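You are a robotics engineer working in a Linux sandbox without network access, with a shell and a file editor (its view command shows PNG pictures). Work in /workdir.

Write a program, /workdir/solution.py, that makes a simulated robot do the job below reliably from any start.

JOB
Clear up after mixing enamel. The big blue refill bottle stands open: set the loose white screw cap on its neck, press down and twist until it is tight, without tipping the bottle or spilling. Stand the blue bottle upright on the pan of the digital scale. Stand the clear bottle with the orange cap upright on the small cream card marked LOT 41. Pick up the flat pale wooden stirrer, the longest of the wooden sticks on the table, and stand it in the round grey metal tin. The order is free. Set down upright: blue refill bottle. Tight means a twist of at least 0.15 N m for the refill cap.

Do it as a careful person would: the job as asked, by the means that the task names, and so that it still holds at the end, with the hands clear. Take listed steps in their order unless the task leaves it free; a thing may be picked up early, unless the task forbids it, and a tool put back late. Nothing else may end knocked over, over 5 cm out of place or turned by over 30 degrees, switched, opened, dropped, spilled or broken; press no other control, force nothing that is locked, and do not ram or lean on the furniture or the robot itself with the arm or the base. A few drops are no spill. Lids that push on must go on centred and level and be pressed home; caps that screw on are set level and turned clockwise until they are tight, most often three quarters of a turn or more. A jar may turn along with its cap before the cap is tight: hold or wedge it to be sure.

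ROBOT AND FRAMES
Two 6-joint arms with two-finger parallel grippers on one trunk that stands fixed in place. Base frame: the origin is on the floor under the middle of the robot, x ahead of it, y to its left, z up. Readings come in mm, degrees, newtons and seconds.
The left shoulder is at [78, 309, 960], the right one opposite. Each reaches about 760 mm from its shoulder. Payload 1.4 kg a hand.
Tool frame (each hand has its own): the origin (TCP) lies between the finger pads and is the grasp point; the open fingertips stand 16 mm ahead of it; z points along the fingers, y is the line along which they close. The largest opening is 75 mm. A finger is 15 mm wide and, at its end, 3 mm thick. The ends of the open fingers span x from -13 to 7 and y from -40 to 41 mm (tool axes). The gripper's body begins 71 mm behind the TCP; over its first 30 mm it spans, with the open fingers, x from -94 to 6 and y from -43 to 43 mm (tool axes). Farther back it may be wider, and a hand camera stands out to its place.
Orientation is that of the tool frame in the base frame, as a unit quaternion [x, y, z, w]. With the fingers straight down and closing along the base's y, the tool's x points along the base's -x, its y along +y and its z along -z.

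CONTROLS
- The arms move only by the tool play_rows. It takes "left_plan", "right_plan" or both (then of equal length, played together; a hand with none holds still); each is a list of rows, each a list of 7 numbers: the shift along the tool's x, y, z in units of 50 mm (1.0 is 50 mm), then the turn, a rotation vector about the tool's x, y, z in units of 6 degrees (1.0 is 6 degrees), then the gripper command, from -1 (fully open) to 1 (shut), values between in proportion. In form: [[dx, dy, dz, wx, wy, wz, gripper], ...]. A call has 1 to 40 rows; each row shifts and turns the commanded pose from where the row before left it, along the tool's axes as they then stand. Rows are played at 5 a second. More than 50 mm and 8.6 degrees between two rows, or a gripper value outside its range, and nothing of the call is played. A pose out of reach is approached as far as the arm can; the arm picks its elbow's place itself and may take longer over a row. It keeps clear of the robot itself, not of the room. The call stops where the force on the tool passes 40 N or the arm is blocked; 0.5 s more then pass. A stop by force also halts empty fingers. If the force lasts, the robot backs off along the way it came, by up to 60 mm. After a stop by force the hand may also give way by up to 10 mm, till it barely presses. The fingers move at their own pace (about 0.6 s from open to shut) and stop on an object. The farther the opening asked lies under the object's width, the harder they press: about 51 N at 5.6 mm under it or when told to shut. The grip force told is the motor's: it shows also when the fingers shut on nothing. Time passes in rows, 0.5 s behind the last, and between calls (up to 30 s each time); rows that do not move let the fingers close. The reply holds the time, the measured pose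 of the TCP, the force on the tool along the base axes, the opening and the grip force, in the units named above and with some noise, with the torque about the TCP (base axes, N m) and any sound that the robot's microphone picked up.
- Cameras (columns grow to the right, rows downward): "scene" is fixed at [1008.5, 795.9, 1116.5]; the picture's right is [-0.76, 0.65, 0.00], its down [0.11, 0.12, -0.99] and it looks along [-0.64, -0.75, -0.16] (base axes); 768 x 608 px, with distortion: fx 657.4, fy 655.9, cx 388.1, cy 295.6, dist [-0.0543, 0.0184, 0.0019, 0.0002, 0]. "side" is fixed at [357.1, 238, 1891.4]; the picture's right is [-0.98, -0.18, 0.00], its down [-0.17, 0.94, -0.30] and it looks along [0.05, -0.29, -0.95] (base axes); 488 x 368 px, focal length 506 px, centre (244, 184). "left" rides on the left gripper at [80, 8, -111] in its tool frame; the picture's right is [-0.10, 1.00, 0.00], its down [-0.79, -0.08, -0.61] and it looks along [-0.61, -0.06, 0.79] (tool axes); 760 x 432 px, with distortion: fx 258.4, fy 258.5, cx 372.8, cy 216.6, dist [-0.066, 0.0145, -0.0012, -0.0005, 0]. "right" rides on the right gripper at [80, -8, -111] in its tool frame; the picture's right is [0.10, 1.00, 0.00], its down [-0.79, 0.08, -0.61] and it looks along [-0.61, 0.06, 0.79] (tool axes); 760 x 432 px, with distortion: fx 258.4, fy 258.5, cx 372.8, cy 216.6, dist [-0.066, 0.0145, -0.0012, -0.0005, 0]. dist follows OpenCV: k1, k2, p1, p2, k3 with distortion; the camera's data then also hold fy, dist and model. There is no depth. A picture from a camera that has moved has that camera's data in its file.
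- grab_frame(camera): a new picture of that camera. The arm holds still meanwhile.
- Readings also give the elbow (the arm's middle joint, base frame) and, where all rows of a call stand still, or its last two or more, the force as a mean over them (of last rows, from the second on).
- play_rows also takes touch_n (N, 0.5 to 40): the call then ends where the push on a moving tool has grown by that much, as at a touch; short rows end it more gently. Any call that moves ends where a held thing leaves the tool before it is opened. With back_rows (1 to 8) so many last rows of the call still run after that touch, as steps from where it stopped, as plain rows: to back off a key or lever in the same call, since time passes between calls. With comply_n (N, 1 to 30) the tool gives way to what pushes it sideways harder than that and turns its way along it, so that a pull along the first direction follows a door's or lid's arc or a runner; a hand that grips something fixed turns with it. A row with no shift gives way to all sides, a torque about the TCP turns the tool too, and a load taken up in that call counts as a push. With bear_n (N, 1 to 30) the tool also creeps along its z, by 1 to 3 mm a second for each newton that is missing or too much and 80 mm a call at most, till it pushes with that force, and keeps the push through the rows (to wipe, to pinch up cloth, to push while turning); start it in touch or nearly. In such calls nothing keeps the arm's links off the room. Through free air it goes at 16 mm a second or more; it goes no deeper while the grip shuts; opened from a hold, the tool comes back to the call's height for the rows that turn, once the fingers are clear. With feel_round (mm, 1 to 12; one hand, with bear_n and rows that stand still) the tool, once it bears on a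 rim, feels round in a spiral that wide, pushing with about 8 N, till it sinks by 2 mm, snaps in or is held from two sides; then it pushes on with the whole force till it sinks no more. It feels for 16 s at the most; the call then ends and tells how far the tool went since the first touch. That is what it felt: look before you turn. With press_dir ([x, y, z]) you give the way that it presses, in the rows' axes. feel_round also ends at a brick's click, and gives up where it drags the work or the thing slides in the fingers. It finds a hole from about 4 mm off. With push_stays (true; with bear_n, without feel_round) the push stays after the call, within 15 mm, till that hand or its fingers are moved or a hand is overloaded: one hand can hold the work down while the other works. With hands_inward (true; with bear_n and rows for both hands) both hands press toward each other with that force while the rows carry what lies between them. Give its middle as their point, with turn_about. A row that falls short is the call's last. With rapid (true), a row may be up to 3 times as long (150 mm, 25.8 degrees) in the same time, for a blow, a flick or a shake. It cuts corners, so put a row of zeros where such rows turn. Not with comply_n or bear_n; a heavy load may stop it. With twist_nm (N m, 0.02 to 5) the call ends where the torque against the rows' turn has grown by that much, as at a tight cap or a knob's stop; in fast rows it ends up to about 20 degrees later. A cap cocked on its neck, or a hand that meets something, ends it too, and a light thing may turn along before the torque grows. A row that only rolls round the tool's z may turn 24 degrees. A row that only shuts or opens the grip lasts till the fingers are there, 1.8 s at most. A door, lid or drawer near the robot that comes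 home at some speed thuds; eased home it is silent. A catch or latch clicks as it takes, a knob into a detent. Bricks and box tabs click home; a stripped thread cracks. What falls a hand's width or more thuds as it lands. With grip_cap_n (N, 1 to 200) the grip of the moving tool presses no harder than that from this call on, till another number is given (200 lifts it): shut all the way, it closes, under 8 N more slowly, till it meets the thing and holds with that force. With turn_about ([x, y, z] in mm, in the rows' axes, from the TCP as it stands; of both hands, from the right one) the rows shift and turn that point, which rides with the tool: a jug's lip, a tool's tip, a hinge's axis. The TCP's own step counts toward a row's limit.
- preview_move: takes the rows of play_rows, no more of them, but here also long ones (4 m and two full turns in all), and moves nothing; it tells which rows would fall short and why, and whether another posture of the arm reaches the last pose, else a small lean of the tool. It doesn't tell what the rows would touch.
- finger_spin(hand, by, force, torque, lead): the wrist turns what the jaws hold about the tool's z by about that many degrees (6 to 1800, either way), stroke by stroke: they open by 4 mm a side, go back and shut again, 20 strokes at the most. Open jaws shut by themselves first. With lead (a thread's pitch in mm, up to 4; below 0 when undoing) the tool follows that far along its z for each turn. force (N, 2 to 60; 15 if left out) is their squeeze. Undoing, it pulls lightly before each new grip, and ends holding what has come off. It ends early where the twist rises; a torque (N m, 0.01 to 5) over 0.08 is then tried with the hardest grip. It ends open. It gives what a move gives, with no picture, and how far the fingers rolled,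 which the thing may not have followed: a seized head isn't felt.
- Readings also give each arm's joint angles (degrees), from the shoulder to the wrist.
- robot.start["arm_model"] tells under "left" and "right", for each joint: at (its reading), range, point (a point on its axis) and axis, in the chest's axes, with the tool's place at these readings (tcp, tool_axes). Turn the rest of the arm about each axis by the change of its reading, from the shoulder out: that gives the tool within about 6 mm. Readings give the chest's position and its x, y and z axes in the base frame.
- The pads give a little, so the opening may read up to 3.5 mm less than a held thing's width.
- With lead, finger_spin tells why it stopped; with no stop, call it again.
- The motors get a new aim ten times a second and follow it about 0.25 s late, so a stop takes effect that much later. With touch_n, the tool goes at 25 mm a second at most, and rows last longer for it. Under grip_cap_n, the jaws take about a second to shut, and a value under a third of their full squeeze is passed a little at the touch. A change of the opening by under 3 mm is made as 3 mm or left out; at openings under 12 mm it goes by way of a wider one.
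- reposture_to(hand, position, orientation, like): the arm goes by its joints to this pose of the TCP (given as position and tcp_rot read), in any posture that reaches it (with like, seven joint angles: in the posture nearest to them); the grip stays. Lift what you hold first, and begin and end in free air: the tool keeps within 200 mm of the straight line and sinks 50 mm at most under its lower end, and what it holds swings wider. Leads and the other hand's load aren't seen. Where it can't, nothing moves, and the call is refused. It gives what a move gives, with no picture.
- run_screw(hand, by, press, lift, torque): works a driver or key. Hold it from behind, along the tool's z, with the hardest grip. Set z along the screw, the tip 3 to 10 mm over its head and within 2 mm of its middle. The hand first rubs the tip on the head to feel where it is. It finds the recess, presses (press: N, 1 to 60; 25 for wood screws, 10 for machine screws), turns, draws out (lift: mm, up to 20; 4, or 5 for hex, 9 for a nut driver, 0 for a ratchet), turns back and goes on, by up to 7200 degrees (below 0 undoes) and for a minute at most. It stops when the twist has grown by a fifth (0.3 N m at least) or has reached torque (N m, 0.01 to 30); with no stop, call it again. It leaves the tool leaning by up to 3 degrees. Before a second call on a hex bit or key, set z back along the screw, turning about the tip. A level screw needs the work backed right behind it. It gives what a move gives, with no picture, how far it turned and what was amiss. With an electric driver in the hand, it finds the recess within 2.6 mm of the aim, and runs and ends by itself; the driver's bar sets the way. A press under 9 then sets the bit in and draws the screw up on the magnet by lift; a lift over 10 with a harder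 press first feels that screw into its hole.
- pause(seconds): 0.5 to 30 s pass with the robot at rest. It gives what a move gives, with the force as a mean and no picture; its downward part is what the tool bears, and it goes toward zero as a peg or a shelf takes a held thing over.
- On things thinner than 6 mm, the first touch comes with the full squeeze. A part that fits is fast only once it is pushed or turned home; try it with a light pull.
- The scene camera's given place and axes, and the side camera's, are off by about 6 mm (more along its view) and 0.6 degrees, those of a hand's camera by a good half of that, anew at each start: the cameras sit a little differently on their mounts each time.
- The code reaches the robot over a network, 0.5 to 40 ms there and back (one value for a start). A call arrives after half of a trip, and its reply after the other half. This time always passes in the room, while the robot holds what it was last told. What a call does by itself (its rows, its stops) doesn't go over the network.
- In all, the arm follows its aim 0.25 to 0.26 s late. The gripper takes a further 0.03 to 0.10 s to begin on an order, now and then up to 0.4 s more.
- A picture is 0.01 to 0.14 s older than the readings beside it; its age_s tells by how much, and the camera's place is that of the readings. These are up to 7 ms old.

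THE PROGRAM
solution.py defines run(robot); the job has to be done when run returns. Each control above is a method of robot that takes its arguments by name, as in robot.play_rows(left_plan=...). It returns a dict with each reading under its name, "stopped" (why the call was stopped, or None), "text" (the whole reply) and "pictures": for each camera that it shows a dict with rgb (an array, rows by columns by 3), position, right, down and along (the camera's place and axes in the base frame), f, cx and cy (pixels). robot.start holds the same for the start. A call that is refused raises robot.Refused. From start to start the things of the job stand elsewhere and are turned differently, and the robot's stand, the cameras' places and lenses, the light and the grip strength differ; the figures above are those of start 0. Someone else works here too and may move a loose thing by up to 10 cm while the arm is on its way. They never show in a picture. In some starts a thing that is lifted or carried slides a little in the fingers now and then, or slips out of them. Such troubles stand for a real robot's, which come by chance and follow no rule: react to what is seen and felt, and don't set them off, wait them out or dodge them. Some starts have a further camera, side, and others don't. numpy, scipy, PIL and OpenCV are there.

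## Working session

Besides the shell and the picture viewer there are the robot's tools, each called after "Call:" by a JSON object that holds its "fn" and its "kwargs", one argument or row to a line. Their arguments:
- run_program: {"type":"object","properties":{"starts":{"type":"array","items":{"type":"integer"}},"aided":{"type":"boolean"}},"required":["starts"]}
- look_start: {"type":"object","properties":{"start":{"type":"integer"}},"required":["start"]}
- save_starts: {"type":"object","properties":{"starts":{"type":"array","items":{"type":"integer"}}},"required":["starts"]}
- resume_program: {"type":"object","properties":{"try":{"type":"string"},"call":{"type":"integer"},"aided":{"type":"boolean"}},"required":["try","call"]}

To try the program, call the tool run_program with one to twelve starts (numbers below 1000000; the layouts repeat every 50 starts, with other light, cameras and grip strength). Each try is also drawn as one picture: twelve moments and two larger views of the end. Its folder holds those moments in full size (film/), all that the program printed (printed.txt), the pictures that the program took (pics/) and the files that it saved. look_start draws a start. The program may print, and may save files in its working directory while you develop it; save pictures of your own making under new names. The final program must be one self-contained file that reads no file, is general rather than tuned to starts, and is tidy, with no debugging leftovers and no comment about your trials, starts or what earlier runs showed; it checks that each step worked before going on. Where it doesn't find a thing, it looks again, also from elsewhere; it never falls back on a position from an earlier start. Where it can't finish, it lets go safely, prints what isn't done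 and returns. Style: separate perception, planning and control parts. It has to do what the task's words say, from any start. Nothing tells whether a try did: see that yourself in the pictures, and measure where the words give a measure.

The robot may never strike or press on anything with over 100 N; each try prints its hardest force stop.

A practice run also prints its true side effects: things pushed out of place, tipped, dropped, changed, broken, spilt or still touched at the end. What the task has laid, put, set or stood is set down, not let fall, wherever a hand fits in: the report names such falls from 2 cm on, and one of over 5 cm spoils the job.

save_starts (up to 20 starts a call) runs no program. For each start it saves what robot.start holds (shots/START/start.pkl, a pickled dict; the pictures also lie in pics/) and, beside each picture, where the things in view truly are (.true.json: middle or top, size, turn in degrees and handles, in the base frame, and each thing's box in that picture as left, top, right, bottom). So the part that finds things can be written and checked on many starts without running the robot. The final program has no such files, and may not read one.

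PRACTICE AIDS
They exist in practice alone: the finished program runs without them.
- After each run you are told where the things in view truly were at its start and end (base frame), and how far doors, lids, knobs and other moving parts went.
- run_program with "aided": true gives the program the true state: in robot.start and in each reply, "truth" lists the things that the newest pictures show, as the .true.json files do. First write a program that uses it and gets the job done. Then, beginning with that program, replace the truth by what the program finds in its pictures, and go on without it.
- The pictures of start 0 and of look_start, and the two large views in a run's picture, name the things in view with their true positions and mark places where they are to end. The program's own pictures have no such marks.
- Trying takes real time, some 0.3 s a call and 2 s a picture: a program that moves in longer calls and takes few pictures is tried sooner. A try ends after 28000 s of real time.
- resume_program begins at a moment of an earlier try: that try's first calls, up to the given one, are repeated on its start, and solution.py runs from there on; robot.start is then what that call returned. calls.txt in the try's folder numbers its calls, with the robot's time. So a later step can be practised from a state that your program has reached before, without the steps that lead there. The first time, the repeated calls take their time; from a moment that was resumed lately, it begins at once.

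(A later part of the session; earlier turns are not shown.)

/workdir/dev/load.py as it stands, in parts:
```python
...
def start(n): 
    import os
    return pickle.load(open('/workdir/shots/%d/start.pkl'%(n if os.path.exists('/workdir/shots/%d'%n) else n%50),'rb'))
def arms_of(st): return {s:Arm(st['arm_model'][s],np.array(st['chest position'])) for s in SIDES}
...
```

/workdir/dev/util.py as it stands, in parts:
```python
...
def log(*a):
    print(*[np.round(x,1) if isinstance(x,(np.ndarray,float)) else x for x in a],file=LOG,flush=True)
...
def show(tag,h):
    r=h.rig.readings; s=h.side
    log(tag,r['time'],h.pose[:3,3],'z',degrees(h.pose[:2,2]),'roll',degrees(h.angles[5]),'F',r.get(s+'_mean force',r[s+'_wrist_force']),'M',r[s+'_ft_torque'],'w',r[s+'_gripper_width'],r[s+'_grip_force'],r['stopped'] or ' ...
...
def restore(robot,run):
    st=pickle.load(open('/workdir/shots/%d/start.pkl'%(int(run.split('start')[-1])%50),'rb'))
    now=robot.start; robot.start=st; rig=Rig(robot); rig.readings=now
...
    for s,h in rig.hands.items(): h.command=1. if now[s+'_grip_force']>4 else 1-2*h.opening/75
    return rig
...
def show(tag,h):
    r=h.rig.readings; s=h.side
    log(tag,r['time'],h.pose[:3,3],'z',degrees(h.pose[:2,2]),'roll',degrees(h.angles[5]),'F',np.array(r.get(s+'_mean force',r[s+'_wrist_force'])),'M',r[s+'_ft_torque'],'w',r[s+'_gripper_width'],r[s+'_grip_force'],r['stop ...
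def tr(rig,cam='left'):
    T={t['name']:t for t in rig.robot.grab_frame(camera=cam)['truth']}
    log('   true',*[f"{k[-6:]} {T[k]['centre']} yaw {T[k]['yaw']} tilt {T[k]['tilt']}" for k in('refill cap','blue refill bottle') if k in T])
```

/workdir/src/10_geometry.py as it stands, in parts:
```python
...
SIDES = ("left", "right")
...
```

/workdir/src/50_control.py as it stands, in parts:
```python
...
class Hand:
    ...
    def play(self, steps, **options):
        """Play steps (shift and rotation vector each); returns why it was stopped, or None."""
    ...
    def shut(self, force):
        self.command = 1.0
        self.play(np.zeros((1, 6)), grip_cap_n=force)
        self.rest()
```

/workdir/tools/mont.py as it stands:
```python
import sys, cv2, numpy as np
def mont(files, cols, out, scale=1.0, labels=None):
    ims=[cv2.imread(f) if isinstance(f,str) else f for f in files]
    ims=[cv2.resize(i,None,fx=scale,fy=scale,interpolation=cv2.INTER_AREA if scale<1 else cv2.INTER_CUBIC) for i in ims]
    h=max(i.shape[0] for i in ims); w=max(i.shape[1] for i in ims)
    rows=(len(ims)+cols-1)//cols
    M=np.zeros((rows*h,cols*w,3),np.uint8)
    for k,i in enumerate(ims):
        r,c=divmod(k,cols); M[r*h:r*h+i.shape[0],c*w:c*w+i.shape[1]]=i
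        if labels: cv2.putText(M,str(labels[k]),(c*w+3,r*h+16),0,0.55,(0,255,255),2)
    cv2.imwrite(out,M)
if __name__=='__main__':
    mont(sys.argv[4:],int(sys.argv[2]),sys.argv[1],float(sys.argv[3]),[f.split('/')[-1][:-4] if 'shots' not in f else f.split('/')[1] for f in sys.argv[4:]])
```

```bash
cd /workdir && cat src/50_control.py dev/util.py dev/e3.py dev/load.py build.sh
```

```text
# ======================================================================================
# Control: one hand, moved in true poses
# ======================================================================================

class Rig:
    """The robot with its newest readings, its two hands and their calibration."""

    def __init__(self, robot):
        self.robot, self.readings = robot, robot.start
        chest = np.array(robot.start["chest position"])
        arms = {side: Arm(robot.start["arm_model"][side], chest) for side in SIDES}
        self.hands = {side: Hand(self, side, arms[side]) for side in SIDES}
        self.fixed_cameras = [name for name in robot.start["pictures"] if name not in SIDES]
        views = [View(robot.start["pictures"][side], side, hand.angles) for side, hand in self.hands.items()]
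        self.calibration = Calibration(arms, views)

    def call(self, control, **arguments):
        try:
            reply = getattr(self.robot, control)(**arguments)
        except self.robot.Refused as refusal:
            raise Setback(f"{control} was refused: {refusal}") from None
        if "left_position" in reply:
            self.readings = reply
        return reply

    def look(self, camera):
        """A new view, with what the robot's own arms hide masked out."""
        picture = self.call("grab_frame", camera=camera)["pictures"][camera]
        own = self.hands.get(camera)
        view = View(picture, camera, own.angles) if own else View(picture)
        if own:
            view.pose = self.calibration.camera(camera, own.angles)
            margin = 20 if self.calibration.map_points is None else 4
            for corners in gripper_hulls(own.opening):
                view.cover(place(own.pose, corners), margin)
        for hand in self.hands.values():
            if hand is not own:
                view.cover_balls(*hand.balls(hand.angles))
        if own and self.calibration.map_points is not None:
            view.located = self.calibration.locate(view)
        return view


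class Hand:
    """One arm. Its `angles` are as read; its poses are true ones, by the calibration."""

    def __init__(self, rig, side, arm):
        self.rig, self.side, self.arm = rig, side, arm
        self.command = -1.0
        self.load = np.zeros((0, 4))

    def reading(self, name):
        return self.rig.readings[f"{self.side}_{name}"]

    @property
    def angles(self):
        return self.arm.angles(self.reading("joint angles"))

    @property
    def opening(self):
        return self.reading("gripper_width")

    def error(self, angles):
        return self.rig.calibration.error(self.side, angles)

    @property
    def pose(self):
        angles = self.angles
        rounding = place(self.arm.stand, self.reading("position") - self.arm.base) - self.arm.forward(angles)[:3, 3]
        return shift(*rounding) @ self.pose_at(angles)

    def pose_at(self, angles):
        return self.arm.forward(angles + self.error(angles))

    def angles_for(self, poses):
        true = self.arm.backward(poses)
        return true - self.error(true - self.error(true))

    def balls(self, angles, opening=None, load=None):
        fingers = gripper_balls(self.opening if opening is None else opening)
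        return arm_balls(self.arm, angles + self.error(angles), np.vstack([fingers, self.load if load is None else load]))

    def play(self, steps, **options):
        """Play steps (shift and rotation vector each); returns why it was stopped, or None."""
        rows = [[*map(float, step / spread(50, 6)), self.command] for step in steps]
        for k in range(0, len(rows), 40):
            stopped = self.rig.call("play_rows", **{f"{self.side}_plan": rows[k:k + 40]}, **options)["stopped"]
            if stopped:
                return stopped
        return None

    def follow(self, path, pace=30.0, **options):
        """Go along a fine path of angles, easing in and out, at up to `pace` mm a row."""
        poses = self.arm.forward(path)
        steps = gap(poses[:-1], poses[1:])
        effort = np.max([norm(steps[:, :3], axis=1), degrees(norm(steps[:, 3:], axis=1)) * 5,
                         degrees(np.abs(np.diff(path, axis=0)).max(1)) * 3], axis=0)
        done = np.concatenate([[0], np.cumsum(effort + 1e-6)])
        count = int(np.ceil(done[-1] / pace))
        sizes = np.minimum(1, np.minimum(np.arange(count + 2) + 1, count + 2 - np.arange(count + 2)) / 3)
        marks = np.concatenate([[0], np.cumsum(sizes) / sizes.sum()]) if count > 1 else np.array([0.0, 1.0])
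        poses = self.arm.forward(np.array([np.interp(marks * done[-1], done, joint) for joint in path.T]).T)
        return self.play(gap(poses[:-1], poses[1:]), **options)

    def line_to(self, target, pace=15.0, **options):
        """Move the tool straight to a true pose."""
        path = self.angles_for(straight(self.pose, target, 24))
        return self.follow(path, pace, **options)

    def settle(self, target, within=0.7, angle=0.5, tries=6):
        """Work off what friction leaves between the tool and a true pose; returns the miss in mm."""
        for attempt in range(tries + 1):
            miss = gap(self.pose, target)
            if attempt == tries or (norm(miss[:3]) < within and degrees(norm(miss[3:])) < angle):
                break
            if self.line_to(straight(self.pose, target, 5)[4]):
                break
        return norm(gap(self.pose, target)[:3])

    def rest(self, rows=2):
        return self.play(np.zeros((rows, 6)))

    def open_to(self, width):
        self.command = 1 - 2 * width / FULL_OPENING
        self.play(np.zeros((1, 6)))

    def shut(self, force):
        self.command = 1.0
        self.play(np.zeros((1, 6)), grip_cap_n=force)
        self.rest()
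import pickle, time
LOG=open('log.txt','w')
def log(*a):
    print(*[np.round(x,1) if isinstance(x,(np.ndarray,float)) else x for x in a],file=LOG,flush=True)
def truth(rig,name,cams=('left','right','side','scene')):
    for c in cams:
        for t in rig.robot.grab_frame(camera=c)['truth']:
            if t['name']==name: return {k:v for k,v in t.items() if k not in('box','size','name')}
def show(tag,h):
    r=h.rig.readings; s=h.side
    log(tag,r['time'],h.pose[:3,3],'z',degrees(h.pose[:2,2]),'roll',degrees(h.angles[5]),'F',r.get(s+'_mean force',r[s+'_wrist_force']),'M',r[s+'_ft_torque'],'w',r[s+'_gripper_width'],r[s+'_grip_force'],r['stopped'] or '',[ (k,v) for k,v in r.items() if not k.startswith(('left','right','chest')) and k not in('text','time','stopped','truth','pictures','arm_model')])
def jmove(h,T,pace=35):
    q=h.angles_for(T); assert h.arm.leeway(q)>0,(degrees(q),h.arm.leeway(q))
    return h.follow(np.linspace(h.angles,q,40),pace)
SURVEY=[(-60,300,0,-20,1020),(-25,330,10,30,1000),(5,280,-5,0,1000),(8,440,25,-30,1000),(25,340,0,50,965),(32,500,35,20,1020),(52,350,-3,-35,970)]
def survey(rig):
    views=[]
    for side,h in rig.hands.items():
        sg=1 if side=='right' else -1
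        for az,r,tilt,roll,z in SURVEY[::sg]:
            az=radians(sg*az); T=aim(at_height(h.arm.base[:2]+r*heading(az),z),az,radians(tilt))@pose(turn(2,radians(roll*sg)),[0,0,0])
            jmove(h,T); h.rest(); views.append(rig.look(side))
        az=radians(-sg*45); jmove(h,aim(at_height(h.arm.base[:2]+220*heading(az),1020),az,0))
    views+=[rig.look(c) for c in rig.fixed_cameras]
    t=time.process_time(); rig.calibration.fit(views); c=rig.calibration
    log('fit',time.process_time()-t,c.table,len(c.map_points))
    for s in SIDES: log(s,degrees(c.offsets[s]),gap(c.told_mounts[s],c.mounts[s])/spread(1,1))
    return views

def truth0(name):
    import glob,json,os
    n=int(os.getcwd().split('start')[-1])%50
    for d in glob.glob('/workdir/shots/*'):
        if int(d.split('/')[-1])%50==n:
            for f in glob.glob(d+'/pics/*.true.json'):
                for t in json.load(open(f))['things']:
                    if t['name']==name: return t
def keep(rig,views):
    pickle.dump([v.__dict__|{'specks':None,'tints':{}} for v in views],open('views.pkl','wb'))
    pickle.dump({k:v for k,v in rig.calibration.__dict__.items() if k!='arms'}|{'bases':{s:h.arm.stand for s,h in rig.hands.items()}},open('cal.pkl','wb'))
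def restore(robot,run):
    st=pickle.load(open('/workdir/shots/%d/start.pkl'%(int(run.split('start')[-1])%50),'rb'))
    now=robot.start; robot.start=st; rig=Rig(robot); rig.readings=now
    rig.calibration.__dict__.update(pickle.load(open('/workdir/cache/cal%s.pkl'%run.split('start')[-1] if run[:3] in('008','010') else '/workdir/runs/'+run+'/cal.pkl','rb')))
    for s,h in rig.hands.items(): h.arm.stand=rig.calibration.bases[s]
    for s,h in rig.hands.items(): h.command=1. if now[s+'_grip_force']>4 else 1-2*h.opening/75
    return rig
def near(xy,r=130): return np.asarray(xy)[:2]+rings((r,0))[:,:2]
def see(rig,shape,views,xy):
    F=find(shape,views,rig.calibration.table,near(xy),3); f=max(F,key=lambda a:a[0]*a[2]); log('see',shape.name,f[3][:3,3],np.round(f[:3],2).tolist()); return f[3]
def upright(frame):
    z=frame[:3,2]; return degrees(np.arccos(z[2]))
def dump(name,shape,view,frame,size=400):
    P,px,nn=shape.outline(view,frame); c=(px.max(0)+px.min(0))/2; r=(px.max(0)-px.min(0)).max()/2*1.3; k=size/2/r
    im=cv2.warpAffine(view.rgb,np.array([[k,0,size/2-k*c[0]],[0,k,size/2-k*c[1]]]),(size,size),flags=cv2.INTER_CUBIC)
    for p in (px-c)*k+size/2:
        x,y=np.rint(p).astype(int)
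        if 0<=x<size-1 and 0<=y<size-1: im[y:y+2,x:x+2]=(255,0,0)
    cv2.imwrite(name+'.png',im[...,::-1])
def show(tag,h):
    r=h.rig.readings; s=h.side
    log(tag,r['time'],h.pose[:3,3],'z',degrees(h.pose[:2,2]),'roll',degrees(h.angles[5]),'F',np.array(r.get(s+'_mean force',r[s+'_wrist_force'])),'M',r[s+'_ft_torque'],'w',r[s+'_gripper_width'],r[s+'_grip_force'],r['stopped'] or '',*[ (k,v) for k,v in r.items() if not k.startswith(('left','right','chest')) and k not in('text','time','stopped','truth','pictures','arm_model')])
def tr(rig,cam='left'):
    T={t['name']:t for t in rig.robot.grab_frame(camera=cam)['truth']}
    log('   true',*[f"{k[-6:]} {T[k]['centre']} yaw {T[k]['yaw']} tilt {T[k]['tilt']}" for k in('refill cap','blue refill bottle') if k in T])
def run(robot):
    rig=restore(robot,'008_start5')
    h=rig.hands['left']; Z=rig.calibration.table
    cap=np.array(truth0('refill cap')['centre']); bot=np.array(truth0('blue refill bottle')['centre'])
    az=bearing(cap[:2]-h.arm.base[:2])
    G=aim([cap[0],cap[1],Z+16],az,0)
    jmove(h,aim([cap[0],cap[1],Z+200],az,radians(15))); h.open_to(55); h.line_to(shift(z=40)@G); h.rest()
    v=rig.look('left'); C=see(rig,CAP,[v],cap); G=aim([*C[:2,3],Z+16],az,0)
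    h.line_to(shift(z=10)@G); h.settle(shift(z=8)@G); v=rig.look('left'); C=see(rig,CAP,[v],cap); G=aim([*C[:2,3],Z+16],az,0)
    log(fit_outline(CAP,[v],C,np.array([2,2,3,0,0,0]))[0][:3,3],Z)
    for i in range(9):
        h.line_to(pose(G[:3,:3],[*G[:2,3],h.pose[2,3]-2])); show('down',h)
    h.shut(20); show('shut',h)
    h.line_to(aim([cap[0],cap[1],Z+170],az,radians(5))); show('up',h); tr(rig)
    az=bearing(bot[:2]-h.arm.base[:2]); N=aim([bot[0],bot[1],Z+133+14],az,0)
    h.line_to(shift(z=25)@N); h.rest()
    v=rig.look('left'); v.open[:]=255
    H,e,w=fit_outline(CAP,[v],h.pose@pose(turn(0,np.pi),[0,0,14]),np.array([4,2,4,.1,.03,0])); held=inverse(h.pose)@H; log('held',held[:3,3],degrees(held[:2,2]),e,w); dump('o_held',CAP,v,H)
    v=rig.look('left'); v.cover(place(H,CAP.points),3); B=see(rig,OPEN_BOTTLE,[v],bot); dump('o_bot',OPEN_BOTTLE,v,B)
    log(fit_outline(OPEN_BOTTLE,[v],B,np.array([2,2,3,0,0,0]))[0][:3,3],Z)
    N=aim([0,0,0],az,0); N=shift(*(place(B,[0,0,133])-place(N,held[:3,3])))@N
    h.settle(shift(z=6)@N); show('above',h); tr(rig)
    v=rig.look('left'); v.cover(place(h.pose@held,CAP.points),3); B=see(rig,OPEN_BOTTLE,[v],bot); dump('o_bot2',OPEN_BOTTLE,v,B)
    N=aim([0,0,0],az,0); N=shift(*(place(B,[0,0,133])-place(N,held[:3,3])))@N; log(N[:3,3])
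    for i in range(14):
        h.line_to(pose(N[:3,:3],[*N[:2,3],h.pose[2,3]-2])); show('down',h)
        if i%4==1: tr(rig)
import sys,pickle,json,glob,time; sys.path.insert(0,'/workdir'); sys.path.insert(0,'/workdir/tools')
import types
S=types.ModuleType('S'); exec(compile('\n\n'.join(open(f).read() for f in sorted(glob.glob('/workdir/src/*.py'))),'S','exec'),S.__dict__)
globals().update({k:v for k,v in S.__dict__.items() if not k.startswith('__')})
from mont import mont
np.set_printoptions(suppress=True,precision=1,linewidth=160)
def load_views(f):
    out=[]
    for d in pickle.load(open(f,'rb')):
        v=View.__new__(View); v.__dict__.update({k:x for k,x in d.items() if k!='specks'}); v.tints={}; out.append(v)
    return out
def start(n): 
    import os
    return pickle.load(open('/workdir/shots/%d/start.pkl'%(n if os.path.exists('/workdir/shots/%d'%n) else n%50),'rb'))
def arms_of(st): return {s:Arm(st['arm_model'][s],np.array(st['chest position'])) for s in SIDES}
def start_views(st):
    A=arms_of(st); return [View(st['pictures'][s],s,A[s].angles(st[s+'_joint angles'])) for s in SIDES]
def truth0(n):
    th={}
    for k in (n%50,)+tuple(int(x.split('/')[-1]) for x in glob.glob('/workdir/shots/*') if int(x.split('/')[-1])%50==n%50):
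        for f in glob.glob(f'/workdir/shots/{k}/pics/*.true.json'):
            for t in json.load(open(f))['things']: th[t['name']]=t
    return th
import os
def survey_of(n):
    f=f'/workdir/cache/cal{n}.pkl'
    if not os.path.exists(f): f=sorted(glob.glob(f'/workdir/runs/*_start{n}/cal.pkl'))[-1]
    return load_views(f.replace('cal','views')), pickle.load(open(f,'rb'))
SURVEYED=[0,1,3,5,6,8,13,14,20,26,29,30,47]
def save(name,rgb): cv2.imwrite(f'/workdir/view/{name}.png',np.ascontiguousarray(np.clip(rgb,0,255).astype(np.uint8)[...,::-1]))

def truth_xy(n):
    T=truth0(n); o={}
    pan=np.array(T['digital scale pan']['top'][:2]); a=radians(T['digital scale pan']['yaw']-90); R=turn(2,a)[:2,:2]
    o['blue bottle']=T['blue refill bottle']['centre'][:2]; o['white cap']=T['refill cap']['centre'][:2] if 'refill cap' in T else pan+R@[-22,210]
    o['clear bottle']=T['hardener bottle']['centre'][:2]; o['tin']=T['stick tin']['centre'][:2]; o['card']=T['lot card']['centre'][:2]
    o['scale']=pan+R@[18,0]; o['stirrer']=T['wooden stirrer']['centre'][:2]
    return {k:np.array(v,float) for k,v in o.items()}
def overlay(shape,v,frame,size=300,R=None,pad=1.25):
    P,px,nn=shape.outline(v,frame); c=(px.max(0)+px.min(0))/2; r=R or (px.max(0)-px.min(0)).max()/2*pad; k=size/2/r
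    im=cv2.warpAffine(v.rgb,np.array([[k,0,size/2-k*c[0]],[0,k,size/2-k*c[1]]]),(size,size),flags=cv2.INTER_CUBIC)
    for p in (px-c)*k+size/2:
        x,y=np.rint(p).astype(int)
        if 0<=x<size-1 and 0<=y<size-1: im[y:y+2,x:x+2]=(255,0,0) if shape is not HARDENER else (0,255,0)
    return im
#!/bin/bash
# build.sh [extra files...]  -> solution.py
cd /workdir; python3 - "$@" <<'P'
import glob,sys
parts=[open(f).read().strip('\n') for f in sorted(glob.glob('src/*.py'))+sys.argv[1:]]
open('solution.py','w').write('\n\n\n'.join(parts)+'\n')
P
python3 -c "import ast;ast.parse(open('/workdir/solution.py').read())"
```

```bash
cd /workdir && cat src/05_things.py; cat src/10_geometry.py
```

```text
TABLE_GUESS = 760.0
import copy

import cv2
import numpy as np
from numpy import degrees, radians
from numpy.linalg import norm
from scipy.optimize import least_squares
from scipy.spatial import cKDTree
from scipy.spatial.transform import Rotation

SIDES = ("left", "right")
UP = np.array([0.0, 0.0, 1.0])
FULL_OPENING = 75.0


class Setback(Exception):
    """A step did not work out and has to be tried again or given up."""


# ======================================================================================
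# Geometry and kinematics (mm and radians; a pose is a 4 x 4 matrix in the base frame)
# ======================================================================================

def turn(axis, angle):
    """Rotation matrices about the x (0), y (1) or z (2) axis, for any shape of angle."""
    angle = np.asarray(angle, float)
    i, j = (axis + 1) % 3, (axis + 2) % 3
    rot = np.zeros(angle.shape + (3, 3))
    rot[..., axis, axis] = 1.0
    rot[..., i, i] = rot[..., j, j] = np.cos(angle)
    rot[..., j, i] = np.sin(angle)
    rot[..., i, j] = -rot[..., j, i]
    return rot


def pose(rot, point):
    point = np.asarray(point, float)
    out = np.zeros(np.broadcast_shapes(rot.shape[:-2], point.shape[:-1]) + (4, 4))
    out[..., :3, :3], out[..., :3, 3], out[..., 3, 3] = rot, point, 1.0
    return out


def shift(x=0.0, y=0.0, z=0.0):
    return pose(np.eye(3), [x, y, z])


def inverse(frame):
    rot = np.swapaxes(frame[..., :3, :3], -1, -2)
    return pose(rot, -(rot @ frame[..., :3, 3:])[..., 0])


def place(frame, points):
    """Points given in a frame, in the frame's parent."""
    return np.asarray(points, float) @ np.swapaxes(frame[..., :3, :3], -1, -2) + (
        frame[..., None, :3, 3] if frame.ndim > 2 else frame[:3, 3])


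def nudge(six):
    """The pose of a shift (first three numbers) and a rotation vector (last three)."""
    six = np.asarray(six, float)
    return pose(Rotation.from_rotvec(six[..., 3:]).as_matrix(), six[..., :3])


def gap(start, end):
    """Shift and rotation vector that lead from one pose to another, in the first one's axes."""
    step = inverse(start) @ end
    return np.concatenate([step[..., :3, 3], Rotation.from_matrix(step[..., :3, :3]).as_rotvec()], -1)


def straight(start, end, count):
    """Poses along the straight way between two poses, both included."""
    return start @ nudge(np.linspace(0, 1, count + 1)[:, None] * gap(start, end))


def aim(point, azimuth, tilt):
    """Tool pose with level closing axis and fingers tilted from straight down toward azimuth."""
    return pose(turn(2, azimuth) @ turn(1, np.pi - np.asarray(tilt)), point)


def heading(angle):
    return np.stack([np.cos(angle), np.sin(angle)], -1)


def bearing(vector):
    return np.arctan2(vector[..., 1], vector[..., 0])


def wrapped(angle):
    return (angle + np.pi) % (2 * np.pi) - np.pi


def unit(vector):
    return vector / norm(vector, axis=-1, keepdims=True)


def at_height(xy, z):
    xy = np.asarray(xy, float)
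    return np.concatenate([xy, np.broadcast_to(z, xy.shape[:-1])[..., None]], -1)


def combinations(*axes):
    return [grid.ravel() for grid in np.meshgrid(*axes, indexing="ij")]


class Arm:
    """Closed-form kinematics over azimuth, shoulder, elbow, wrist pitch, wrist yaw and roll."""

    JOINTS = [0, 1, 3, 4, 5, 6]

    def __init__(self, model, chest):
        points = np.array(model["point"])[self.JOINTS] + chest
        axes = np.array(model["axis"])[self.JOINTS]
        tool = pose(Rotation.from_matrix(np.array(model["tool_axes"]).T).as_matrix(),
                    np.array(model["tcp"]) + chest)
        wrist = points[5] + axes[5] * ((points[4] - points[5]) @ axes[5])
        outward = np.cross(axes[1], UP)
        self.base = at_height(points[0, :2], points[1, 2])
        self.stand = shift(*self.base)
        self.wrist_in_tool = place(inverse(tool), wrist)
        chain = (np.array([*points[1:4], wrist]) - self.base) @ np.array([outward, UP]).T
        self.shoulder_out = chain[0, 0]
        links = np.diff(chain, axis=0)
        self.lengths = norm(links, axis=1)
        upper, fore = np.arctan2(links[:2, 0], links[:2, 1])
        azimuth = bearing(outward)
        pitch, yaw, roll = self._wrist_angles(azimuth, tool[:3, :3])
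        angles = np.array([azimuth, upper, fore - upper, pitch - fore, yaw, roll])
        yaw_axis = (turn(2, azimuth) @ turn(1, pitch))[:, 0]
        self.signs = np.sign([axes[0, 2], 1, 1, 1, axes[4] @ yaw_axis, axes[5] @ tool[:3, 2]])
        self.zero = angles - self.signs * radians(model["at"])[self.JOINTS]
        ends = self.zero[:, None] + self.signs[:, None] * radians(model["range"])[self.JOINTS]
        self.low, self.high = ends.min(1), ends.max(1)

    def angles(self, readings):
        return self.zero + self.signs * radians(readings)[self.JOINTS]

    @staticmethod
    def _wrist_angles(azimuth, rot):
        local = turn(2, -azimuth) @ rot
        pitch = np.arctan2(local[..., 0, 2], local[..., 2, 2]) % (2 * np.pi)
        yaw = -np.arcsin(np.clip(local[..., 1, 2], -1, 1))
        rest = turn(1, -pitch) @ local
        return pitch, yaw, np.arctan2(-rest[..., 0, 1], rest[..., 0, 0])

    def links(self, angles):
        """Shoulder, elbow, wrist-pitch joint and wrist; the wrist link's axes; the tool's pose."""
        slopes = np.cumsum(angles[..., 1:4], -1)
        zero = np.zeros_like(slopes[..., :1])
        out = self.shoulder_out + np.cumsum(np.concatenate([zero, self.lengths * np.sin(slopes)], -1), -1)
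        rise = np.cumsum(np.concatenate([zero, self.lengths * np.cos(slopes)], -1), -1)
        joints = place(self.stand, at_height(out[..., None] * heading(angles[..., :1]), rise))
        link = self.stand[:3, :3] @ turn(2, angles[..., 0]) @ turn(1, slopes[..., 2])
        rot = link @ turn(0, angles[..., 4]) @ turn(2, angles[..., 5])
        return joints, link, pose(rot, joints[..., 3, :] - rot @ self.wrist_in_tool)

    def forward(self, angles):
        return self.links(np.asarray(angles))[2]

    def backward(self, tool):
        """Elbow-up angles for tool poses; out of reach, the elbow comes out below zero."""
        tool = inverse(self.stand) @ tool
        wrist = tool[..., :3, 3] + tool[..., :3, :3] @ self.wrist_in_tool
        azimuth = bearing(wrist)
        pitch, yaw, roll = self._wrist_angles(azimuth, tool[..., :3, :3])
        upper, fore, last = self.lengths
        out = norm(wrist[..., :2], axis=-1) - self.shoulder_out - last * np.sin(pitch)
        rise = wrist[..., 2] - last * np.cos(pitch)
        cosine = (out ** 2 + rise ** 2 - upper ** 2 - fore ** 2) / (2 * upper * fore)
        elbow = np.arccos(np.clip(cosine, -1, 1)) - np.maximum(cosine - 1, 0)
        shoulder = np.arctan2(out, rise) - np.arctan2(fore * np.sin(elbow), upper + fore * np.cos(elbow))
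        return np.stack([azimuth, shoulder, elbow, pitch - shoulder - elbow, yaw, roll], -1)

    def levers(self, angles):
        """The lever (mm) with which the hand's weight turns each joint."""
        joints, link, tool = self.links(angles)
        weight = tool[..., :3, 3] + tool[..., :3, :3] @ np.array([-38.0, 0, -130])
        axes = np.stack([link[..., 1]] * 4 + [link[..., 0], tool[..., :3, 2]], -2)
        levers = (axes * np.cross(weight[..., None, :] - joints[..., [0, 0, 1, 2, 3, 3], :], -UP)).sum(-1)
        return levers * [0, 1, 1, 1, 1, 1]

    def leeway(self, angles):
        """How far (degrees) the worst joint is from its end or the elbow from being stretched."""
        room = np.minimum(angles - self.low, self.high - angles).min(-1)
        return degrees(np.minimum(room, (angles[..., 2] - radians(14)) / 2))


def gripper_hulls(opening):
    """Corner points, in the tool frame, of the convex parts that the hand's camera sees."""
    half = opening / 2
    fingers = [[(x, sign * (half + y), z) for z, xs, ys in (
        (17, (-8, 8), (0, 3)), (-46, (-70, 9), (0, 25)), (-70, (-96, 10), (0, 25)))
        for x in xs for y in ys] for sign in (-1, 1)]
    rail = [(x, y, z) for x in (-96, 10) for y in (-46, 46) for z in (-60, -100)]
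    return [np.array(part, float) for part in (*fingers, rail)]


def gripper_balls(opening):
    """Balls (x, y, z, radius) in the tool frame that cover the fingers, body and camera."""
    rows = ((12, 2, 4, (-3, 3)), (-2, 4, 6, (-10, 1)), (-18, 7, 8, (-25, -12, 0)),
            (-34, 10, 11, (-42, -22, -2)), (-48, 12, 13, (-64, -44, -24, -4)),
            (-62, 13, 14, (-84, -58, -31, -4)))
    balls = [(x, sign * (opening / 2 + y), z, radius)
             for z, y, radius, xs in rows for x in xs for sign in (-1, 1)]
    balls += [(x, y, -74, 17) for x in (-80, -56, -31, -6) for y in (-32, 0, 32)]
    balls += [(-44, 0, z, 36) for z in (-105, -135, -170)] + [(-78, 0, -100, 18)]
    balls += [(x, 0, -122, 13) for x in (10, 45)] + [(86, 0, -118, 27)]
    return np.array(balls, float)


def arm_balls(arm, angles, tool_balls):
    """Centres and radii of the balls that cover a whole arm with the given balls at its tool."""
    joints, link, tool = arm.links(angles)
    parts = np.array([0.15, 0.4, 0.65, 0.9])[:, None]
    upper, fore = (joints[..., k, None, :] * (1 - parts) + joints[..., k + 1, None, :] * parts for k in (0, 1))
    motor = joints[..., 3, :] + link @ np.array([-65.0, 0, -5])
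    centres = np.concatenate([place(tool, tool_balls[:, :3]), motor[..., None, :],
                              joints[..., 1:3, :], fore, upper], -2)
    return centres, np.concatenate([tool_balls[:, 3], [46, 52, 48], np.full(8, 42)])
```

```bash
cd /workdir && ls runs; ls runs/011_start5; cat runs/011_start5/log.txt | tail -50; tail -8 runs/011_start5/calls.txt | cut -c1-250
```

```text
005_start0
006_start0
006_start2
006_start7
007_start5
008_start5
009_start5
010_start0
010_start1
010_start13
010_start14
010_start20
010_start26
010_start29
010_start3
010_start30
010_start47
010_start6
010_start8
011_start5
calls.txt
film
film.png
log.txt
o_bot.png
o_bot2.png
o_held.png
pics
printed.txt
solution.py
see white cap [484.3 189.3 760.7] [0.6, 1.0, 0.89]
see white cap [484.3 189.3 760.7] [0.54, 1.0, 0.95]
[484.3 189.3 760.6] 760.7
down 74.0 [485.9 188.4 781.7] z [ 0.2 -0.3] roll -3.2 F [4.1 0.1 0.3] M [-0.02, 0.0, -0.02] w 55.0 0.0 
down 74.7 [483.9 189.4 780. ] z [ 0.1 -0.1] roll -3.2 F [-0.7 -0.2 -0.2] M [-0.06, 0.01, 0.01] w 55.0 0.1 
down 75.4 [484.2 189.7 779.9] z [ 0.1 -0.1] roll -3.2 F [ 0.8 -0.1  0.5] M [-0.07, 0.02, 0.04] w 55.0 0.0 
down 76.1 [483.7 189.3 779.9] z [0.  0.2] roll -3.2 F [-3.4  0.7 -0.4] M [-0.04, -0.02, -0.07] w 55.0 0.1 
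down 76.9 [484.  189.1 778.1] z [0.  0.2] roll -3.2 F [-1.1  1.5  0.9] M [0.01, 0.05, -0.06] w 55.0 0.1 
down 77.6 [486.7 189.6 777.6] z [ 0.5 -0.1] roll -3.3 F [ 0.3 -0.3  0.9] M [0.02, 0.02, -0.02] w 55.0 0.0 
down 78.3 [485.8 189.  776.4] z [ 0.4 -0. ] roll -3.3 F [ 2.9 -0.9  2.3] M [-0.1, 0.09, -0.01] w 55.0 0.1 
down 79.0 [485.4 189.  776.2] z [0.2 0. ] roll -3.3 F [-0.7  0.2  3.1] M [-0.09, 0.02, -0.01] w 55.0 0.0 
down 79.8 [485.9 189.1 776.1] z [ 0.3 -0. ] roll -3.3 F [ 4.9 -1.9  3.3] M [-0.09, 0.08, -0.01] w 55.0 0.1 
shut 82.8 [485.4 188.6 776. ] z [ 0.2 -0.2] roll -3.3 F [ 2.3 -0.4  3.2] M [0.0, 0.03, 0.0] w 28.5 19.0 
up 85.9 [487.8 189.5 915.7] z [ 2.8 -0.6] roll -3.3 F [-2.6  0.2 -1.6] M [0.03, -0.06, 0.02] w 28.5 18.9 
   true ll cap [493.0, 190.0, 907.0] yaw 90.0 tilt 3 bottle [389.0, 115.0, 826.0] yaw -7.0 tilt 0
held [-0.5  0.3 19. ] [-1.  0.] 0.4 1.0
see blue bottle [383.2 114.6 760.7] [0.42, 0.86, 0.57]
[383.2 114.6 760.8] 760.7
above 93.1 [382.5 114.8 918.3] z [ 0.2 -0.1] roll -3.7 F [ 5.  -3.   0.5] M [-0.02, 0.0, -0.04] w 28.5 19.5 
   true ll cap [387.0, 116.0, 910.0] yaw 75.0 tilt 0 bottle [389.0, 115.0, 826.0] yaw -7.0 tilt 0
see blue bottle [383.2 114.7 760.7] [0.46, 0.57, 0.54]
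[382.6 114.6 912.7]
down 94.4 [382.1 115.  917.3] z [ 0.1 -0. ] roll -3.7 F [ 4.8 -2.   0.7] M [0.04, 0.02, 0.01] w 28.5 19.4 
down 95.7 [381.4 115.  916. ] z [-0.  -0.1] roll -3.7 F [ 4.4 -2.   0.2] M [0.06, 0.07, 0.04] w 28.5 19.4 
   true ll cap [387.0, 116.0, 908.0] yaw 75.0 tilt 0 bottle [389.0, 115.0, 826.0] yaw -7.0 tilt 0
down 96.5 [382.4 114.3 915.8] z [ 0.1 -0.1] roll -3.7 F [-1.9  1.4 -0.4] M [0.0, 0.04, -0.01] w 28.5 18.6 
down 97.2 [383.6 113.8 915.6] z [ 0.4 -0.3] roll -3.7 F [-3.5  1.9  0.1] M [0.01, 0.02, 0.0] w 28.5 19.7 
down 97.9 [383.5 113.4 914.9] z [ 0.5 -0.1] roll -3.7 F [ 1.8 -0.8  0.3] M [-0.04, 0.02, -0.04] w 28.5 19.2 
down 98.7 [382.9 115.2 913.2] z [ 0.  -0.1] roll -3.7 F [-5.3  3.4 -0.6] M [0.05, -0.08, -0.02] w 28.5 19.0 
   true ll cap [388.0, 115.0, 905.0] yaw 75.0 tilt 0 bottle [389.0, 115.0, 826.0] yaw -7.0 tilt 0
down 99.5 [381.9 114.7 911.6] z [-0.1 -0. ] roll -3.7 F [ 2.8 -1.6  2.1] M [0.06, 0.06, 0.04] w 28.5 19.6 
down 100.2 [382.7 114.9 910.3] z [-0.1 -0. ] roll -3.7 F [-1.1  0.9  0.8] M [0.02, 0.0, -0.01] w 28.5 18.9 
down 100.9 [382.8 113.7 909.2] z [0.2 0.1] roll -3.7 F [0.9 0.8 2. ] M [-0.02, 0.01, -0.01] w 28.5 19.4 
down 101.6 [383.2 114.4 907.2] z [0.1 0.1] roll -3.6 F [ 0.6 -0.4  2.4] M [0.06, 0.05, 0.03] w 28.5 18.9 
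   true ll cap [388.0, 115.0, 899.0] yaw 75.0 tilt 0 bottle [389.0, 115.0, 826.0] yaw -7.0 tilt 0
down 102.3 [382.6 114.1 904.7] z [0.1 0.1] roll -3.7 F [ 4.4 -1.3  2.5] M [0.07, 0.05, -0.02] w 28.5 18.4 
down 103.1 [382.9 114.8 902.1] z [0.1 0.1] roll -3.6 F [ 0.  -0.3  2.4] M [0.04, 0.08, 0.03] w 28.5 18.8 
down 103.8 [381.5 114.7 899.4] z [-0.3 -0.4] roll -3.6 F [-1.2  0.3  0.5] M [0.03, -0.02, 0.03] w 28.5 19.2 
down 104.5 [381.6 114.4 899.2] z [-0.2 -0.3] roll -3.6 F [ 0.3 -1.2  2.7] M [0.04, -0.05, 0.0] w 28.5 19.1 
   true ll cap [386.0, 114.0, 892.0] yaw 75.0 tilt 0 bottle [386.0, 114.0, 827.0] yaw -7.0 tilt 0
92 100.9 s play_rows
93 101.6 s play_rows
94 101.6 s grab_frame
95 102.3 s play_rows
96 103.1 s play_rows
97 103.8 s play_rows
98 104.5 s play_rows
99 104.5 s grab_frame
```

```bash
cd /workdir && cat > dev/e4.py <<'E'
def run(robot):
    rig=restore(robot,'008_start5')
    h=rig.hands['left']; Z=rig.calibration.table
    show('start',h); tr(rig)
    h.shut(45); show('shut',h); tr(rig)
    h.play(np.zeros((4,6)),bear_n=15); show('press',h); tr(rig); log(rig.readings['text'] if 0 else '')
    for i in range(8):
        st=h.play(np.tile([0,0,0,0,0,radians(5)],(3,1)),bear_n=15,twist_nm=0.3); show('turn',h); 
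        if i==0: log(rig.readings['text'])
        tr(rig)
        if st: break
    log(rig.readings['text'])
E
./build.sh dev/util.py dev/e4.py
```

```text
(no output)
```

Call:
{"fn": "resume_program", "kwargs": {
  "try": "011_start5",
  "call": 99,
  "aided": true
}}

```text
start 5: the program ran to its end; ended at 117 s after 22 calls; force stops 0; side effects: refill blue/cap is still touched; picture: runs/012_start5/film.png
truly, at the start (base frame, mm): blue refill bottle middle [389.0, 115.0, 826.0], turned -7.0 degrees; digital scale pan top [512.0, -20.0, 778.0], turned 90.0 degrees; hardener bottle middle [320.0, -344.0, 814.0], turned 28.0 degrees; lot card middle [403.0, -207.0, 760.0], turned -13.0 degrees; wooden stirrer middle [520.0, -330.0, 762.0], turned 90.0 degrees; stick tin middle [539.0, -212.0, 795.0], turned 121.0 degrees; bottle cap middle [320.0, -344.0, 864.0], turned 28.0 degrees; bottle cap middle [565.0, 380.0, 852.0], turned 90.0 degrees; refill cap middle [490.0, 190.0, 768.0], turned 90.0 degrees; black enamel bottle middle [565.0, 380.0, 808.0], turned 90.0 degrees; bottle cap middle [620.0, 325.0, 852.0], turned 90.0 degrees; yellow enamel bottle middle [620.0, 325.0, 808.0], turned 90.0 degrees; bottle cap middle [625.0, 435.0, 852.0], turned 90.0 degrees; digital scale middle [530.0, -20.0, 769.0], turned 90.0 degrees; white enamel bottle middle [625.0, 435.0, 808.0], turned 90.0 degrees; cigarette butt middle [625.0, -390.0, 767.0], turned -20.0 degrees
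truly, at the end (base frame, mm): blue refill bottle middle [391.0, 115.0, 827.0], turned -17.0 degrees; digital scale pan top [512.0, -20.0, 778.0], turned 90.0 degrees; hardener bottle middle [320.0, -344.0, 814.0], turned 28.0 degrees; lot card middle [403.0, -207.0, 760.0], turned -13.0 degrees; wooden stirrer middle [520.0, -330.0, 762.0], turned 90.0 degrees; stick tin middle [539.0, -212.0, 795.0], turned 121.0 degrees; refill cap middle [391.0, 115.0, 890.0], turned -44.0 degrees; bottle cap middle [320.0, -344.0, 864.0], turned 28.0 degrees; digital scale middle [530.0, -20.0, 769.0], turned 90.0 degrees; digital scale tare button middle [616.0, 35.0, 779.0], slid to -0.0 (shut 0.0, open 2.0); bottle cap middle [620.0, 325.0, 852.0], turned 90.0 degrees; bottle cap middle [565.0, 380.0, 852.0], turned 90.0 degrees; yellow enamel bottle middle [620.0, 325.0, 808.0], turned 90.0 degrees; black enamel bottle middle [565.0, 380.0, 808.0], turned 90.0 degrees; used mixing cup middle [687.0, 239.0, 780.0], turned 90.0 degrees; spray button middle [734.0, 137.0, 861.0], slid to -0.0 (shut 0.0, open 5.0)
truly, parts that move: spray button slides from 0 (shut) to 5 (open) mm: -0 at the start, -0 to -0 on the way, -0 at the end; digital scale tare button slides from 0 (shut) to 2 (open) mm: -0 at the start, -0 to -0 on the way, -0 at the end
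```

```bash
cd /workdir && cat runs/012_start5/log.txt | cut -c1-900
```

```text
start 104.5 [381.9 112.7 900.2] z [-0.1 -0.4] roll -3.6 F [ 0.6 -0.6  3.3] M [0.02, -0.06, 0.0] w 28.5 18.8  ('taken', '')
   true ll cap [386.0, 114.0, 892.0] yaw 75.0 tilt 0 bottle [386.0, 114.0, 827.0] yaw -7.0 tilt 0
shut 106.2 [381.8 112.7 900.2] z [-0.1 -0.3] roll -3.6 F [-1.9  0.7  2. ] M [0.04, -0.04, -0.01] w 28.5 40.9 
   true ll cap [386.0, 114.0, 892.0] yaw 75.0 tilt 0 bottle [386.0, 114.0, 827.0] yaw -7.0 tilt 0
press 107.5 [381.8 112.6 899.2] z [ 0.  -0.4] roll -3.7 F [ 2.9 -1.9  9.9] M [0.25, 0.09, -0.02] w 28.5 40.2 
   true ll cap [386.0, 114.0, 892.0] yaw 75.0 tilt 0 bottle [386.0, 114.0, 827.0] yaw -7.0 tilt 0

turn 108.7 [380.9 112.9 898.7] z [ 0.4 -0.8] roll 9.0 F [ 3.7 -2.3 14.6] M [0.25, 0.19, 0.06] w 28.5 40.9 
time: 108.7
left_position: [383.5, 108.5, 897.9]
left_tcp_rot: [0.343, 0.939, -0.016, 0.025]
left_wrist_force: [3.7, -2.3, 14.6]
left_ft_torque: [0.25, 0.19, 0.06]
left_gripper_width: 28.5
left_grip_force: 40.9
left_joint angles: [31.2, 31.5, 0.0, 82.5, 62.8, 88.8, -9.0]
left_elbow: [195.0, 218.1, 1185.1]
right_position: [218.7, -457.4, 1022.0]
right_tcp_rot: [0.376, 0.927, -0.002, -0.003]
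right_wrist_force: [1.0, -0.1, 0.8]
right_ft_torque: [0.01, -0.02, 0.05]
right_gripper_width: 75.0
right_grip_force: 0.1
right_joint angles: [-44.4, -0.2, 0.0, 95.3, 85.2, 90.4, -0.3]
right_elbow: [74.0, -313.0, 1223.9]
left joints allow a turn about the tool's z of: [110.0, -130.0]
chest position: [0.0, -0.0, 959.9]
chest axes: [[1.0, 0.0, 0.0002], [0.0, 1.0, 0.0001], [-0.0002, -0.0001, 1.0]]
   true ll cap [385.0, 115.0, 891.0] yaw 61.0 tilt 1 bottle [386.0, 114.0, 827.0] yaw -7.0 tilt 0
turn 109.8 [380.9 112.9 898.2] z [ 0.4 -0.7] roll 22.5 F [ 2.4 -2.3 15.9] M [0.24, 0.35, 0.08] w 28.5 40.9 
   true ll cap [385.0, 115.0, 891.0] yaw 46.0 tilt 0 bottle [386.0, 114.0, 827.0] yaw -7.0 tilt 0
turn 111.0 [381.3 112.6 897.6] z [ 0.4 -0.7] roll 36.0 F [ 1.4 -3.3 15.7] M [0.19, 0.46, 0.11] w 28.5 40.6 
   true ll cap [385.0, 114.0, 891.0] yaw 31.0 tilt 0 bottle [386.0, 114.0, 827.0] yaw -7.0 tilt 0
turn 112.1 [380.9 112.2 897.3] z [ 0.5 -0.4] roll 49.8 F [ 2.9 -3.  16.1] M [-0.01, 0.53, 0.05] w 28.5 40.5 
   true ll cap [385.0, 114.0, 891.0] yaw 16.0 tilt 1 bottle [386.0, 114.0, 827.0] yaw -7.0 tilt 0
turn 113.2 [381.2 112.2 897. ] z [ 0.3 -0.2] roll 63.9 F [ 0.  -1.9 18.2] M [-0.02, 0.49, 0.06] w 28.5 40.3 
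   true ll cap [386.0, 114.0, 891.0] yaw 1.0 tilt 0 bottle [386.0, 114.0, 826.0] yaw -7.0 tilt 0
turn 114.3 [381.  112.4 896.8] z [ 0.5 -0.1] roll 78.2 F [-1.2 -2.1 18.4] M [0.07, 0.57, 0.08] w 28.5 41.1 
   true ll cap [386.0, 114.0, 890.0] yaw -14.0 tilt 0 bottle [386.0, 114.0, 826.0] yaw -7.0 tilt 0
turn 115.5 [381.2 112.5 896.5] z [0.8 0.3] roll 93.0 F [-3.  -2.1 17.6] M [-0.06, 0.39, 0.11] w 28.5 40.6 
   true ll cap [386.0, 114.0, 890.0] yaw -29.0 tilt 0 bottle [386.0, 114.0, 827.0] yaw -8.0 tilt 0
turn 116.6 [385.3 112.8 896.3] z [2.2 1. ] roll 108.1 F [-1.7  0.4 17.3] M [-0.05, 0.47, 0.11] w 28.5 41.1 
   true ll cap [391.0, 115.0, 890.0] yaw -44.0 tilt 0 bottle [391.0, 115.0, 827.0] yaw -17.0 tilt 0
time: 116.6
left_position: [387.9, 111.3, 897.7]
left_tcp_rot: [0.953, 0.301, 0.029, 0.018]
left_wrist_force: [-1.7, 0.4, 17.3]
left_ft_torque: [-0.05, 0.47, 0.11]
left_gripper_width: 28.5
left_grip_force: 41.1
left_joint angles: [36.9, 18.9, 0.0, 101.9, 55.5, 91.5, -108.1]
left_elbow: [144.1, 237.0, 1210.0]
right_position: [218.6, -457.3, 1022.1]
right_tcp_rot: [0.376, 0.927, -0.002, -0.003]
right_wrist_force: [0.7, -0.8, 0.2]
right_ft_torque: [0.0, 0.01, -0.01]
right_gripper_width: 75.0
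right_grip_force: 0.0
right_joint angles: [-44.4, -0.2, 0.0, 95.3, 85.2, 90.4, -0.3]
right_elbow: [73.0, -313.1, 1224.2]
left joints allow a turn about the tool's z of: [0.0, -240.0]
chest position: [-0.2, 0.1, 959.9]
chest axes: [[1.0, 0.0, 0.0003], [0.0, 1.0, 0.0], [-0.0003, 0.0, 1.0]]
```

```bash
cd /workdir && cat > /tmp/a.py <<'E'
import sys; sys.path.insert(0,'/workdir/dev')
from load import *
st=start(5); A=arms_of(st)
for s in SIDES:
    a=A[s]; print(s,a.base,degrees(a.low),degrees(a.high),a.lengths,a.shoulder_out,a.wrist_in_tool)
print(st['text'] if 'text' in st else st.keys())
E
python3 /tmp/a.py | cut -c1-600 | head -40
```

```text
left [ 60.1 300.1 959.9] [-173.   -88.   -11.8  -74.2  -88.  -118. ] [148.  118.  161.2 101.8  88.  118. ] [264.  252.2  74. ] 20.000579999999992 [ -44.     0.  -166.3]
right [  60.1 -299.9  959.9] [-148.   -88.   -11.7  -74.2  -88.  -118. ] [173.  118.  161.3 101.8  88.  118. ] [264.  252.3  74. ] 20.044779999999992 [ -44.     0.  -166.3]
time: 0.0
left_position: [306.6, 299.9, 1021.4]
left_tcp_rot: [0.004, 1.0, 0.003, 0.003]
left_wrist_force: [-0.5, -0.6, -0.5]
left_ft_torque: [0.03, 0.0, 0.02]
left_gripper_width: 75.0
left_grip_force: 0.0
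left_joint angles: [0.3, 4.4, 0.0, 90.5, 84.8, 90.4, -0.2]
left_elbow: [100.0, 299.9, 1223.3]
right_position: [309.0, -244.4, 1021.5]
right_tcp_rot: [-0.001, 1.0, 0.004, 0.002]
right_wrist_force: [0.4, -0.6, 0.1]
right_ft_torque: [0.01, 0.01, -0.02]
right_gripper_width: 75.0
right_grip_force: 0.1
right_joint angles: [10.5, 6.1, 0.0, 88.7, 85.0, 89.6, 10.4]
right_elbow: [107.0, -291.0, 1223.0]
chest position: [0.1, 0.1, 959.9]
chest axes: [[1.0, 0.0004, 0.0], [-0.0004, 1.0, 0.0], [0.0, 0.0, 1.0]]
```

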